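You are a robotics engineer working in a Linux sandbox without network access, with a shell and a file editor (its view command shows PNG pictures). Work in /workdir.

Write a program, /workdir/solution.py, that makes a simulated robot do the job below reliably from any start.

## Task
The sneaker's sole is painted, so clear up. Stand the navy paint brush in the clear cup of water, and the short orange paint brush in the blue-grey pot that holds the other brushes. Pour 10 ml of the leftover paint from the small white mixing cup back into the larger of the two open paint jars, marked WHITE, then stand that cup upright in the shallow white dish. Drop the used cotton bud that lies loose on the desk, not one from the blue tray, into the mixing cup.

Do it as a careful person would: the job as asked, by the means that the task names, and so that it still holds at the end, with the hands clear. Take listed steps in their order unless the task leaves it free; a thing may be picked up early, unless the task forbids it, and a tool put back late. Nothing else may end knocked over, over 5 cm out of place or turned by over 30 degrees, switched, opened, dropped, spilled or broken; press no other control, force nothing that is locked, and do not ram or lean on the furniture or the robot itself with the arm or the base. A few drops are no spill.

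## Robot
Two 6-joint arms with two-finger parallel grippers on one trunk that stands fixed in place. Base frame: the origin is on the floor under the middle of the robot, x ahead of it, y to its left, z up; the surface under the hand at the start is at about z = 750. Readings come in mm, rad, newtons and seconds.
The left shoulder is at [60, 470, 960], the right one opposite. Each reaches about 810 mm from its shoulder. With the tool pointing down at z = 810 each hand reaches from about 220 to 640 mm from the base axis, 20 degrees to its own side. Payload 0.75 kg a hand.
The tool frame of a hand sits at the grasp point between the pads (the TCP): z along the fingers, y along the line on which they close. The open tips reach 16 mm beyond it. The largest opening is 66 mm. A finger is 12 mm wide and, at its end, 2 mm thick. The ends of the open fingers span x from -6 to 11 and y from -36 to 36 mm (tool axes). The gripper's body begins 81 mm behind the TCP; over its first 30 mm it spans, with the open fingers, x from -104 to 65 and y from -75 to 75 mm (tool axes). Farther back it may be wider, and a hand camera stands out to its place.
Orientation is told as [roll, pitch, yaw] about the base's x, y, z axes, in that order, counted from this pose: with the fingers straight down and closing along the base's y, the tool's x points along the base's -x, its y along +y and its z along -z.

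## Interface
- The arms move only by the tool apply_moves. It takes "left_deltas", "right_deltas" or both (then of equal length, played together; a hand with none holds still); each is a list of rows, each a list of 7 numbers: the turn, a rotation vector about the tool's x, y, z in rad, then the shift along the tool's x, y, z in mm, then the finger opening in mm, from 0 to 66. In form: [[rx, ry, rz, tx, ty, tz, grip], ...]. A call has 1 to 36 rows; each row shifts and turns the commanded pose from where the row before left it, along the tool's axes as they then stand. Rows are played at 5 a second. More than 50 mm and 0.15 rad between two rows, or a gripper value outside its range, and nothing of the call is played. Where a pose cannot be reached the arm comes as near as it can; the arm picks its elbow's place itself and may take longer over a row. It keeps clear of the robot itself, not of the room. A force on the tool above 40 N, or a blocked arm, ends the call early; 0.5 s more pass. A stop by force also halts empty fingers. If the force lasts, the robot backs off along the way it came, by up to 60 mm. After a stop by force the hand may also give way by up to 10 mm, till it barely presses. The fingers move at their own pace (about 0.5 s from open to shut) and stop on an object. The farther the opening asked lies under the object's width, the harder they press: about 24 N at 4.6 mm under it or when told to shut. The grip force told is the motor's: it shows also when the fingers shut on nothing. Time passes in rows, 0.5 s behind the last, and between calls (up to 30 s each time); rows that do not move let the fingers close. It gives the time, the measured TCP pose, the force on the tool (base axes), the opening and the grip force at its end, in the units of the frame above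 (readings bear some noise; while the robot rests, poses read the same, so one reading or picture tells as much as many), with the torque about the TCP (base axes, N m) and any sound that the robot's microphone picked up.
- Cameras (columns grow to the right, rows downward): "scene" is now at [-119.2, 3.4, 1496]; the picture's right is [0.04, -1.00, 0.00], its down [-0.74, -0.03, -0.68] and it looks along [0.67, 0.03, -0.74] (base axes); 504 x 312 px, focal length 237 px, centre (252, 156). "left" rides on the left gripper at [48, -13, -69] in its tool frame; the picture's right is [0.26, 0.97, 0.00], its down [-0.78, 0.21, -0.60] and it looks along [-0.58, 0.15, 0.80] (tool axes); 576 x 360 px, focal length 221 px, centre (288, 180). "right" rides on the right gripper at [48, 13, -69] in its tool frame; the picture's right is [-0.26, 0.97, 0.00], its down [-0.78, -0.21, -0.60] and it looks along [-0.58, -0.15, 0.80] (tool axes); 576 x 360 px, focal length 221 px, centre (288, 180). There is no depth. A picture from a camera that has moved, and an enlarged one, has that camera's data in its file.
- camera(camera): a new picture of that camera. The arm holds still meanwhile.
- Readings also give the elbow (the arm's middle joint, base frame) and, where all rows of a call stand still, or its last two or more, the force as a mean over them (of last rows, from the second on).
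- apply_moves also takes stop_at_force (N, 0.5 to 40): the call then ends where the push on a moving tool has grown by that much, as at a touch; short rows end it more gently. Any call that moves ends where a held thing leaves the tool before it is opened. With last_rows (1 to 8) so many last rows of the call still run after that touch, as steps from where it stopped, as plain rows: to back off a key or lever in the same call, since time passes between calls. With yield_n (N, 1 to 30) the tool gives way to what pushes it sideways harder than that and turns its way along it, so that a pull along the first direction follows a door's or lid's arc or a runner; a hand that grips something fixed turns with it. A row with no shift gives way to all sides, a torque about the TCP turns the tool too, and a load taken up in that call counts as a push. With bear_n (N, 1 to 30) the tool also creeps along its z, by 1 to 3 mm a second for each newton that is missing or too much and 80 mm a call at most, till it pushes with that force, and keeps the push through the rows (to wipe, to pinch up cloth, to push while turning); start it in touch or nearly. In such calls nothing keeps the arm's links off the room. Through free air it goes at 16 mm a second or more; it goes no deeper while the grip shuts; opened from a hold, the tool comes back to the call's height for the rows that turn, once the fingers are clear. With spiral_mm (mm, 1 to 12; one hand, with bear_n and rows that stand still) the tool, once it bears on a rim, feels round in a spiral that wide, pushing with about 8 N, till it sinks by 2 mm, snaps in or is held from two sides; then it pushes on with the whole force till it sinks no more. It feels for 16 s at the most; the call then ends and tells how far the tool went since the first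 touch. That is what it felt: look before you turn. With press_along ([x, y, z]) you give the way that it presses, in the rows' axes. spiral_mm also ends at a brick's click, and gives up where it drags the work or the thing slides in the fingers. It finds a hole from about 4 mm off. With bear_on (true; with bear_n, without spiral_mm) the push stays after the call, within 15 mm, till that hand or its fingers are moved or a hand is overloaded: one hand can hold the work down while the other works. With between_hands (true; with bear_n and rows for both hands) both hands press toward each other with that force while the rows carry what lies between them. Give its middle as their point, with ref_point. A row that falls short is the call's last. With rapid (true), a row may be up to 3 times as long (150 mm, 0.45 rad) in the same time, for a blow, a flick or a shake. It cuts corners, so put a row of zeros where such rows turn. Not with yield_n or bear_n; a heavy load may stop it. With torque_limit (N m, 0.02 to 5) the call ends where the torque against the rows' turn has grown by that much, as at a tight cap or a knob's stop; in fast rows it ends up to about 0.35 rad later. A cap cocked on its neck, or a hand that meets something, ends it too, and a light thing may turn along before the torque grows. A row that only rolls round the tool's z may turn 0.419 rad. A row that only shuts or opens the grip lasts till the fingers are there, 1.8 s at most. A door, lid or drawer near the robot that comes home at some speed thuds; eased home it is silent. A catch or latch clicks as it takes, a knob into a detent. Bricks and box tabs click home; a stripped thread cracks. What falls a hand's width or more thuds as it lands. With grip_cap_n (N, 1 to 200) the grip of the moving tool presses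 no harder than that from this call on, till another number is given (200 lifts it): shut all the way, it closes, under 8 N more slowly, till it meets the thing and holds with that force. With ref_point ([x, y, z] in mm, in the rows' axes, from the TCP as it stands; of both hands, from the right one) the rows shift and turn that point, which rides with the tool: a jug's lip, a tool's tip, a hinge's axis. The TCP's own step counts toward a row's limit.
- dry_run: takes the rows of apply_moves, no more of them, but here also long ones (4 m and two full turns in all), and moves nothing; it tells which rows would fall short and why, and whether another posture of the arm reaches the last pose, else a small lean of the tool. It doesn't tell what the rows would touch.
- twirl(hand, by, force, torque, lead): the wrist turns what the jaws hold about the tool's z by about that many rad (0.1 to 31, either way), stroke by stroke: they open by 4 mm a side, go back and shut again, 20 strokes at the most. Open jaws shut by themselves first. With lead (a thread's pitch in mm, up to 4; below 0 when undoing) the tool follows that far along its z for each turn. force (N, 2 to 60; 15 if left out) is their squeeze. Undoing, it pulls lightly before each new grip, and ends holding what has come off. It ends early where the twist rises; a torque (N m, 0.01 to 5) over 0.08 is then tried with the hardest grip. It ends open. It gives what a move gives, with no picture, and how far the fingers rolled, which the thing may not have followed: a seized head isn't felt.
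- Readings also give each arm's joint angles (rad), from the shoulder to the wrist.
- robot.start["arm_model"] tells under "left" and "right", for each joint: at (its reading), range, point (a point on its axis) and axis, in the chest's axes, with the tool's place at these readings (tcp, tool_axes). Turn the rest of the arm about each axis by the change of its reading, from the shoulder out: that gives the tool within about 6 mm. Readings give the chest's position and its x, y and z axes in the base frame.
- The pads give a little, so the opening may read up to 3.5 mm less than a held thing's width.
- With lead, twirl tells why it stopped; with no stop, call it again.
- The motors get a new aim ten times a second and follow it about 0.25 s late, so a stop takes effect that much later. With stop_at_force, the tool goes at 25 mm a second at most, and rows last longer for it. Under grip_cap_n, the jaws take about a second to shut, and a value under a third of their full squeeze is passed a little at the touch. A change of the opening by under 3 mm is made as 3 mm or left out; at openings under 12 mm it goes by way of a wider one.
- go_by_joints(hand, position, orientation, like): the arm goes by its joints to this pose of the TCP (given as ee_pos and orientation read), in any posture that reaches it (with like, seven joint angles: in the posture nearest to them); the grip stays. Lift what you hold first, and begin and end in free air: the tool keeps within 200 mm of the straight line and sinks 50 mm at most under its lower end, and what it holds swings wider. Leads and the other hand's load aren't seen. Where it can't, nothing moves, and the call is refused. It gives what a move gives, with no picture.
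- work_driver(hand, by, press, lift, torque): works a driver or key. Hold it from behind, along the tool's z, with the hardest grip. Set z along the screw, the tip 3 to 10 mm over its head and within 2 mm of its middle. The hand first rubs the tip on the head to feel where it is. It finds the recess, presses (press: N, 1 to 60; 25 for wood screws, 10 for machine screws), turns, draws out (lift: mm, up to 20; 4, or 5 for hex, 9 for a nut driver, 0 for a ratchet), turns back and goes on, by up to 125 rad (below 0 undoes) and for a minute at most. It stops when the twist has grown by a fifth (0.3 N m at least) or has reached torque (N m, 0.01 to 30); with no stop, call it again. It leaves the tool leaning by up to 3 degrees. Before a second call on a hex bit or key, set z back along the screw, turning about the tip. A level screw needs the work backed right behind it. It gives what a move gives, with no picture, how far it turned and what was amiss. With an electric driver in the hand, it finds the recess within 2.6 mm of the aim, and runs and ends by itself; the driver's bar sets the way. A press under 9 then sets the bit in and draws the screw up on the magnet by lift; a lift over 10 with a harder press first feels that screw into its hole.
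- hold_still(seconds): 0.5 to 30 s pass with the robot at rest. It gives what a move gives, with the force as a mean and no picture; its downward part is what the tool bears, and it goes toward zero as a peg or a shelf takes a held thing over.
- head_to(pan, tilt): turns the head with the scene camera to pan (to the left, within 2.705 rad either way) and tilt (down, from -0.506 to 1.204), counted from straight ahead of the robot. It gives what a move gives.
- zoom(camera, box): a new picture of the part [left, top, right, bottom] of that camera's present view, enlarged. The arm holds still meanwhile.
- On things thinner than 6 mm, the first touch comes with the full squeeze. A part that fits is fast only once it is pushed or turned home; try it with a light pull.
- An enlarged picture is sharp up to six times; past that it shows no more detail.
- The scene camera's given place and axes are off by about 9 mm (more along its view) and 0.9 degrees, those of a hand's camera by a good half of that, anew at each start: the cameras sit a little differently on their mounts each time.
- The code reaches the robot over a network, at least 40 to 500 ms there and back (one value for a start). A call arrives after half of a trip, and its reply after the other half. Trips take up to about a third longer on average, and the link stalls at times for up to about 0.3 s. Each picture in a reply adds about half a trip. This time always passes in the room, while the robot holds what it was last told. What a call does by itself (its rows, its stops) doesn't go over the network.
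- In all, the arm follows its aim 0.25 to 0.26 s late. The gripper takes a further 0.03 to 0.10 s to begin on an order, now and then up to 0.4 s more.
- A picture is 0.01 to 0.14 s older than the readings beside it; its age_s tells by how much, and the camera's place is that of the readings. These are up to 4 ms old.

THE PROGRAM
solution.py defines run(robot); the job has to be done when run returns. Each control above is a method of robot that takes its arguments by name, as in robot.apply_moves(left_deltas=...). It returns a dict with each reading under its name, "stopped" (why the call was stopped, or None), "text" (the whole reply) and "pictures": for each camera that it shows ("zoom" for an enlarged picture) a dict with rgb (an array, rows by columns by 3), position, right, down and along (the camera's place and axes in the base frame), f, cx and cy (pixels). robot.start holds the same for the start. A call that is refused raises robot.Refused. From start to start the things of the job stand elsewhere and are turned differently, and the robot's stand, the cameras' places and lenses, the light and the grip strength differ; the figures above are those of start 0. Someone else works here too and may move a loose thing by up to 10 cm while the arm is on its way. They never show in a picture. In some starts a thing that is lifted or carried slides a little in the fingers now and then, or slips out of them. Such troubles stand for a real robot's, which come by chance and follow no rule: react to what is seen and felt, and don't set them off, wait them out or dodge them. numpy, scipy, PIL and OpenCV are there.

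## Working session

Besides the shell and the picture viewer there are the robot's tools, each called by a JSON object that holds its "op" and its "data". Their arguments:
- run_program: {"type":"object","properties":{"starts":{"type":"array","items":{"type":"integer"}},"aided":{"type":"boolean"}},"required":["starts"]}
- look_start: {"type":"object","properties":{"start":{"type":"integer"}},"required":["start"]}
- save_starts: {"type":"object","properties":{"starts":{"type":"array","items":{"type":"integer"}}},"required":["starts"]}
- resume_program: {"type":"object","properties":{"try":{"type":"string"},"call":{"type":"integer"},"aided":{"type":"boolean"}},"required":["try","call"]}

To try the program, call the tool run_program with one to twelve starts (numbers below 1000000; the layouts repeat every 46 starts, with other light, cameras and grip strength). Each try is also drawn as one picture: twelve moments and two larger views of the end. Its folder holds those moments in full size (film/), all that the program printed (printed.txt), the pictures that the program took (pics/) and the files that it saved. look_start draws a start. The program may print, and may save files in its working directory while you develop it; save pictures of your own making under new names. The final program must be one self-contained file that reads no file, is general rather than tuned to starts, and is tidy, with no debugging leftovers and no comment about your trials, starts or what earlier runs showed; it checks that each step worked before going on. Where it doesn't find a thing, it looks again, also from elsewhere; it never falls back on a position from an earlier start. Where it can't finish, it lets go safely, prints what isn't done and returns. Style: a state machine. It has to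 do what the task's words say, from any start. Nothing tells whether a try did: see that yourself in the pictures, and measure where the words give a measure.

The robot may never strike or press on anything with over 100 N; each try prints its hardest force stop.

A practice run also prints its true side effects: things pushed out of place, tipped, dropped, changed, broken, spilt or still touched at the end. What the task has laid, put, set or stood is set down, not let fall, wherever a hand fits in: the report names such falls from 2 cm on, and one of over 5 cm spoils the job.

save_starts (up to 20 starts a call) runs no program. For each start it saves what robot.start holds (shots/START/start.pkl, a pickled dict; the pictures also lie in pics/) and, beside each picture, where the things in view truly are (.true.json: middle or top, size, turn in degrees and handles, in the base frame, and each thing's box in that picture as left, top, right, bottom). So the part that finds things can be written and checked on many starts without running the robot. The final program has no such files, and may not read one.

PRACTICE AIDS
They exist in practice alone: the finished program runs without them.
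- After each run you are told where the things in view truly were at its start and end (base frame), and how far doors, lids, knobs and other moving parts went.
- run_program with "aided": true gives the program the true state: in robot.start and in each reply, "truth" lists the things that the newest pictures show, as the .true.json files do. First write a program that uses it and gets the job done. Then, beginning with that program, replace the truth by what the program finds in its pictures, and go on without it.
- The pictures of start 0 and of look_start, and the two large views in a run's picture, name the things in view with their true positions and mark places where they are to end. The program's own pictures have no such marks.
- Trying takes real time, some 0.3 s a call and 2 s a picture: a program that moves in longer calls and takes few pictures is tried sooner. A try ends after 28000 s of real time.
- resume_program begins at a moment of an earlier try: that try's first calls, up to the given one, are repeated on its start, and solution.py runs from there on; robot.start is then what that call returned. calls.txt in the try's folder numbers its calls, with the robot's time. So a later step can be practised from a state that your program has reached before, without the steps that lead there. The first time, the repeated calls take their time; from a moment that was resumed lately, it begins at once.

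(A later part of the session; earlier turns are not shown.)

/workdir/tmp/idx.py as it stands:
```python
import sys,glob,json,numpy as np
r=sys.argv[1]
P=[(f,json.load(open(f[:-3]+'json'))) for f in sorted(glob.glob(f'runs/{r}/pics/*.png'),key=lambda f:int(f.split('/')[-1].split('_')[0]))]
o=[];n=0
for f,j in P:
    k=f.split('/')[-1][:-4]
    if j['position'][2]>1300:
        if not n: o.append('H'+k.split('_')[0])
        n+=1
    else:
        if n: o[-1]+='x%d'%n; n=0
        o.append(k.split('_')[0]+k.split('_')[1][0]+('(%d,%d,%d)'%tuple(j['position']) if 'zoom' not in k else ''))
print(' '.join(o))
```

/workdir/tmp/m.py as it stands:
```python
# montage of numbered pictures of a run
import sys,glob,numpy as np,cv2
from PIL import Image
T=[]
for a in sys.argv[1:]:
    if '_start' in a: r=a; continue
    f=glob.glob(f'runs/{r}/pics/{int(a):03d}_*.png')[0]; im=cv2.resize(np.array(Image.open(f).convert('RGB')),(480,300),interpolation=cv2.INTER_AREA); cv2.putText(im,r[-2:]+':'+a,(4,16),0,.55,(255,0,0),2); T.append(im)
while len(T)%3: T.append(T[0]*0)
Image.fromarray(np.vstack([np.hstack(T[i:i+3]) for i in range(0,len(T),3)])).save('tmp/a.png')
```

View /workdir/tmp/a1.png

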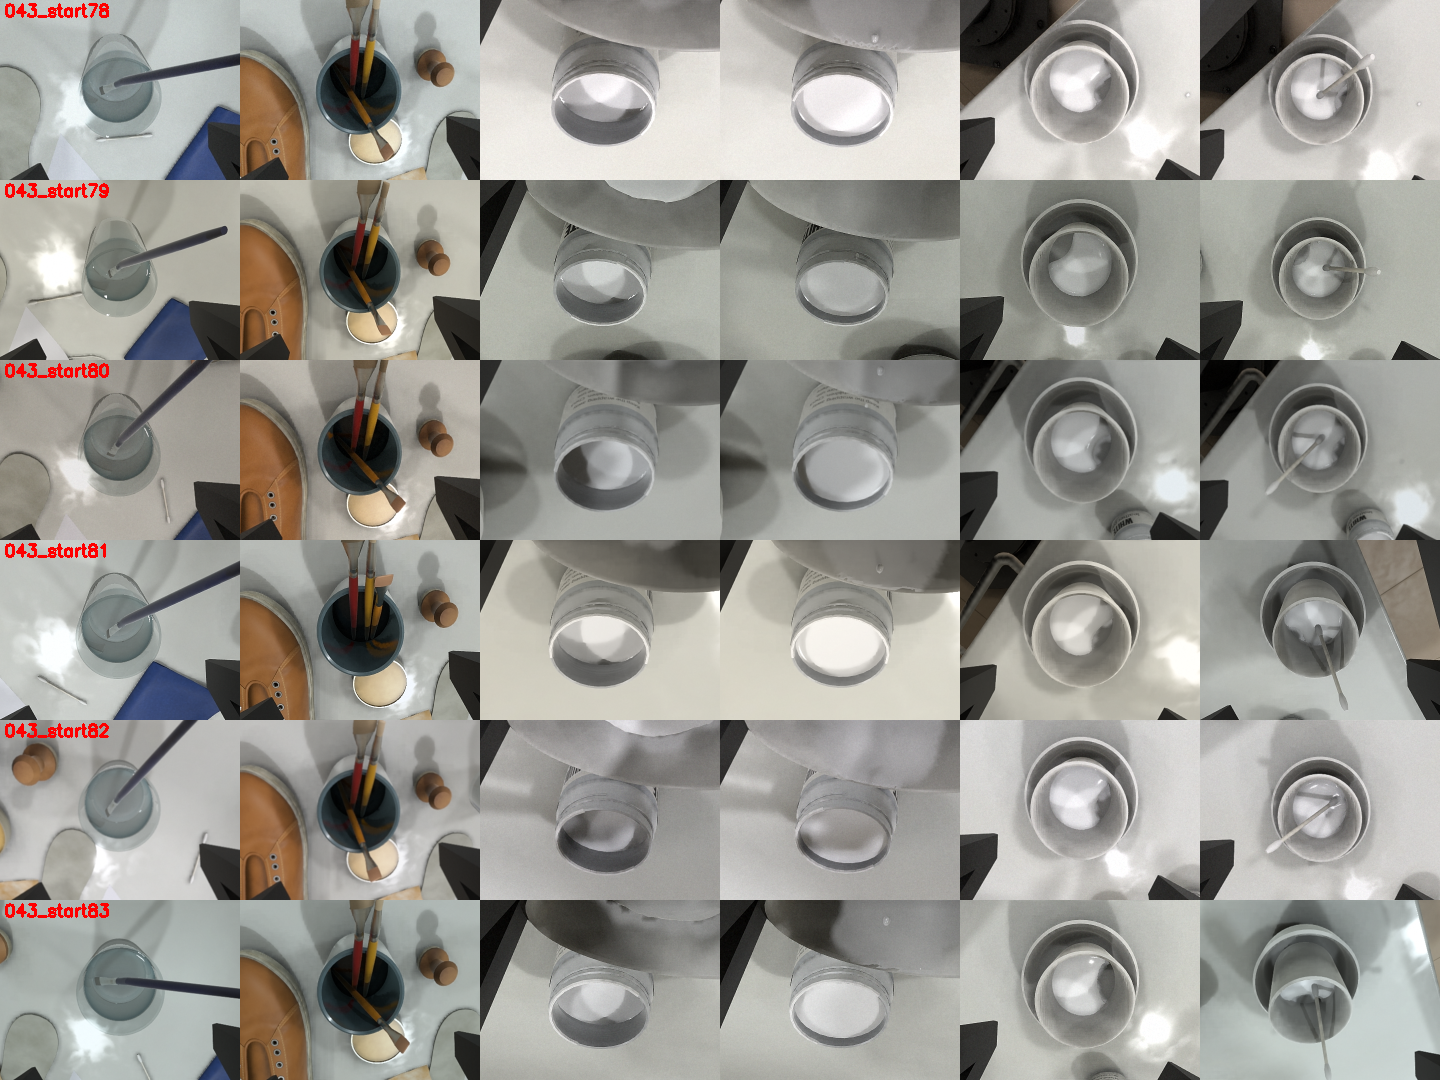

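View /workdir/tmp/a.png

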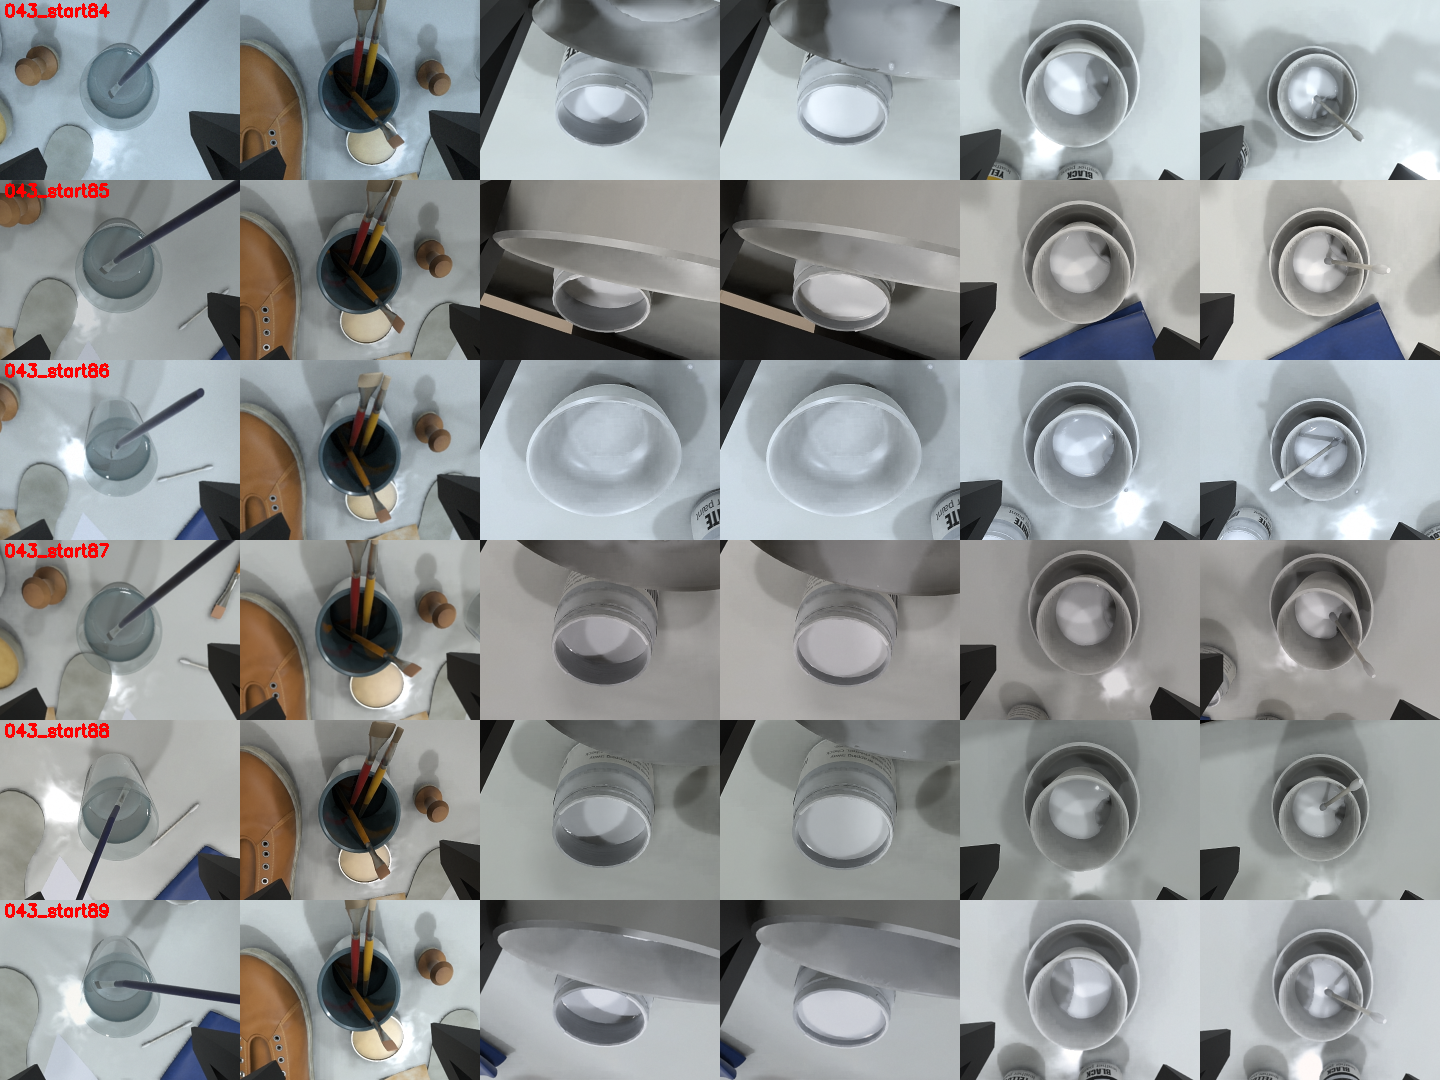

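```bash
cd /workdir && ./py tmp/idx.py 043_start86 | tail -c 800; echo; ./py tmp/idx.py 043_start83 | tail -c 500; grep -n -i "stop\|force" runs/043_start83/calls.txt | head; tail -50 runs/043_start83/calls.txt | tr '\n' ';'; ls runs/043_start83 runs/043_start83/film
```

```text
72,94,898) 091z 095l(254,152,952) 096z 100l(344,145,908) 101z 105l(247,65,906) 106z 112r(432,-142,1006) 113z 117r(436,-63,953) 118z 121r(488,-157,964) 122z 126r(473,-293,1068) 127z 133l(442,101,952) 134z 140r(392,-260,834) 156r(392,-262,846) 160r(470,-137,1080) H161x2 170r(427,-144,1027) 171z H175x6 183l(314,263,927) 184z 188l(397,283,883) 189z 192l(334,182,882) 193z 199r(256,-176,863) 215r(252,-176,874) 221r(601,-339,1060) H222x2 231r(475,-293,1064) 232z H235x6 244l(243,61,880) 252l(244,67,885) 257l(546,242,883) 261l(511,209,926) 262z 267l(470,170,923) 268z 272l(421,117,913) 275l(418,114,914) 282l(511,209,927) 283z 288l(470,367,880) 291l(452,332,909) 292z 295l(420,277,891) 304l(349,242,931) 305z H308x6 317l(464,76,848) 333l(463,81,850) 337l(400,201,964) H338x2 346l(352,236,967) 347z H350

161,964) H153x2 162r(410,-148,1029) 163z H167x6 175r(324,29,862) 189r(328,21,860) 193r(504,-403,1055) H194x2 203r(441,-328,1073) 204z H207x6 216l(300,22,866) 227l(298,23,869) 231l(419,285,871) 234l(411,249,919) 235z 238l(396,197,919) 239z 244l(374,127,917) 247l(373,125,918) 254l(411,251,920) 255z 259l(365,329,863) 263l(354,298,907) 264z 267l(312,240,874) 276l(248,205,931) 277z H280x6 289r(502,-79,862) 303r(495,-79,859) 306r(484,-67,871) H309x6 318r(331,165,955) H319x2 327r(239,71,930) 328z H332
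250 366.4 s zoom;251 372.9 s apply_moves;252 373.7 s apply_moves;253 374.7 s hold_still;254 374.8 s camera;255 376.4 s apply_moves;256 378.0 s apply_moves;257 379.5 s apply_moves;258 380.3 s apply_moves;259 381.1 s apply_moves;260 381.8 s apply_moves;261 382.6 s apply_moves;262 383.3 s apply_moves;263 385.7 s apply_moves;264 386.8 s apply_moves;265 389.2 s apply_moves;266 390.2 s hold_still;267 390.3 s camera;268 391.8 s apply_moves;269 392.8 s hold_still;270 392.9 s camera;271 398.1 s apply_moves;272 398.9 s go_by_joints;273 398.9 s zoom;274 399.0 s zoom;275 399.1 s zoom;276 399.2 s zoom;277 399.2 s zoom;278 399.3 s zoom;279 405.8 s apply_moves;280 406.9 s hold_still;281 406.9 s camera;282 407.2 s zoom;283 409.9 s apply_moves;284 409.9 s zoom;285 412.2 s apply_moves;286 413.7 s hold_still;287 416.1 s apply_moves;288 422.9 s apply_moves;289 423.9 s hold_still;290 424.0 s camera;291 424.0 s zoom;292 430.2 s apply_moves;293 431.0 s go_by_joints;294 431.0 s zoom;295 431.1 s zoom;296 431.2 s zoom;297 431.2 s zoom;298 431.4 s zoom;299 431.5 s zoom;runs/043_start83:
calls.txt
film
film.png
pics
printed.txt
solution.py

runs/043_start83/film:
00_0s.png
01_27s.png
02_49s.png
03_75s.png
04_101s.png
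05_124s.png
06_158s.png
07_189s.png
08_236s.png
09_305s.png
10_360s.png
11_432s.png
```

```bash
cd /workdir && ./py tmp/m.py 043_start86 262 283 292 043_start83 289 303 306
```

```text
(no output)
```

View /workdir/tmp/a.png

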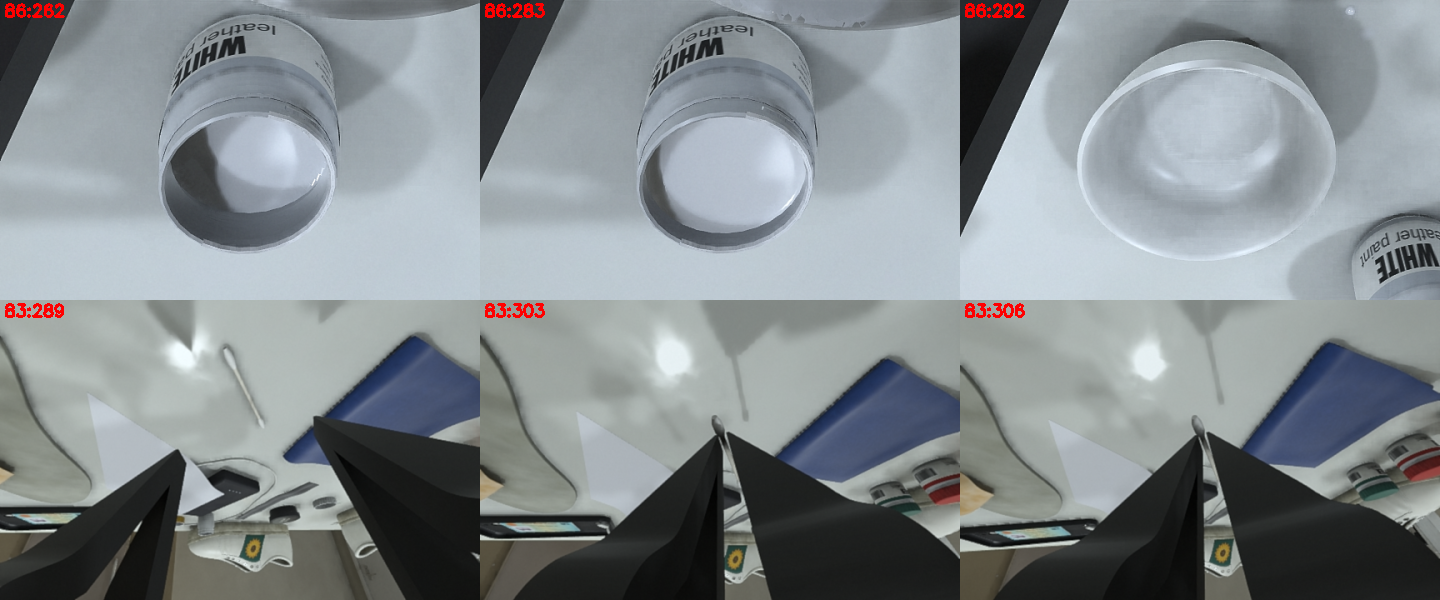

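```bash
cd /workdir && ./py tmp/idx.py 043_start79 | tail -c 1100; echo; ./py tmp/idx.py 043_start80 | head -c 2000 | tail -c 1200; echo;  ./py tmp/idx.py 043_start82 | tail -c 600
```

```text
347,216,906) 103z 107l(268,120,905) 108z 114r(394,-79,1004) 115z 118r(373,-3,944) 119z 123r(473,-116,943) 124z 128r(444,-286,1063) 129z 133r(442,-115,953) 134z 137r(313,-77,830) 154r(312,-77,842) 158r(409,-45,1072) H159x2 168r(390,-85,1022) 169z H173x6 181r(330,-229,835) 198r(332,-228,847) 203r(562,-279,1068) H204x2 213r(441,-287,1074) 214z H217x6 226l(309,70,867) 233l(307,70,878) 236l(259,76,876) 240l(273,104,919) 241z 244l(301,152,916) 245z 249l(336,212,917) 253l(339,216,918) 260l(268,103,915) 261z 265l(216,104,871) 268l(240,124,916) 269z 273l(279,163,917) 274z 279l(336,217,917) 282l(337,218,917) 289l(237,125,915) 290z 295l(226,209,861) 298l(249,230,904) 299z 302l(299,281,872) 314l(299,352,932) 315z H318x6 328r(545,-112,833) 348r(543,-119,837) H352x6 360r(481,-146,939) 361z 365r(513,-167,940) 366z 369r(549,-130,832) 387r(547,-132,831) H391x6 399r(448,-84,942) 400z 404r(561,-128,846) 423r(562,-127,814) H428x6 436r(493,-141,941) 437z 441r(548,-110,825) 459r(548,-114,812) 463r(296,-13,823) H470x6 479l(267,159,834) 493l(268,160,847) 497l(326,368,965) H498x2 506l(303,347,968) 507z H510

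,134,1061) H029x6 038r(322,-179,1061) 042r(378,-153,1067) 045r(362,-145,1056) 049r(383,-107,1056) H053x6 062l(196,231,928) 063z 067l(284,223,882) 068z 072l(192,147,884) 073z 077l(285,203,945) 078z 081l(371,210,901) 082z 086l(289,116,901) 087z 091l(199,85,950) 092z 096l(286,64,904) 097z 101l(175,2,906) 102z 108r(385,-125,1005) 109z 113r(397,-29,961) 114z 118r(481,-144,964) 119z 122r(442,-285,1061) 123z 129l(439,109,963) 130z 137r(237,-417,860) H151x6 160r(247,-325,893) H172x6 181r(257,-297,872) H196x6 205r(248,-438,830) 222r(247,-437,844) 225r(332,-375,965) H230x6 238r(396,-114,1021) 239z 243r(484,-168,1014) 244z 247r(358,-13,991) 248z 251r(428,-160,1010) 252z H256x6 264r(355,-437,850) 280r(355,-435,865) 286r(425,-108,1072) H287x2 296r(396,-114,1025) 297z H300x6 308r(374,-54,872) 322r(373,-55,875) 327r(540,-304,1052) H328x2 337r(440,-284,1073) 338z H341x6 349l(309,48,879) 360l(309,47,894) 363l(464,261,887) 366l(435,238,922) 367z 370l(393,198,916) 371z 376l(344,149,910) 379l(343,147,910) 385l(438,237,921) 386z 391l(409,255,874) 394l(375,241,906) 395z 398l(322,202,886) 407l(222,197,933) 408z H411x6 422l(487,29,870) 445l(487,26,888) 449l(307,198,851) H450x2 459l(225,190,976) 460z H463

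297,343,883) 182z 186l(237,243,884) 187z 193r(316,-148,894) 209r(316,-148,902) 212r(272,-127,895) H221x6 230r(267,-228,838) 244r(263,-225,849) 248r(488,-377,1071) H249x2 258r(393,-334,1073) 259z H262x6 274l(306,63,868) 282l(307,62,889) 285l(466,151,875) 289l(443,131,913) 290z 294l(407,93,916) 295z 299l(359,44,914) 302l(355,41,913) 309l(445,131,914) 310z 315l(374,434,862) 319l(355,410,898) 320z 323l(330,348,873) 332l(248,297,932) 333z H336x6 346l(383,-42,836) 365l(379,-38,812) H369x6 378r(386,-83,961) 379z 384l(453,-21,893) 399l(451,-19,880) 402l(280,324,922) H403x2 411l(250,293,967) 412z H416
```

```bash
cd /workdir && ./py tmp/m.py 043_start79 328 348 369 387 404 423 441 459 463 043_start80 137 160 181 205 222 225
```

```text
(no output)
```

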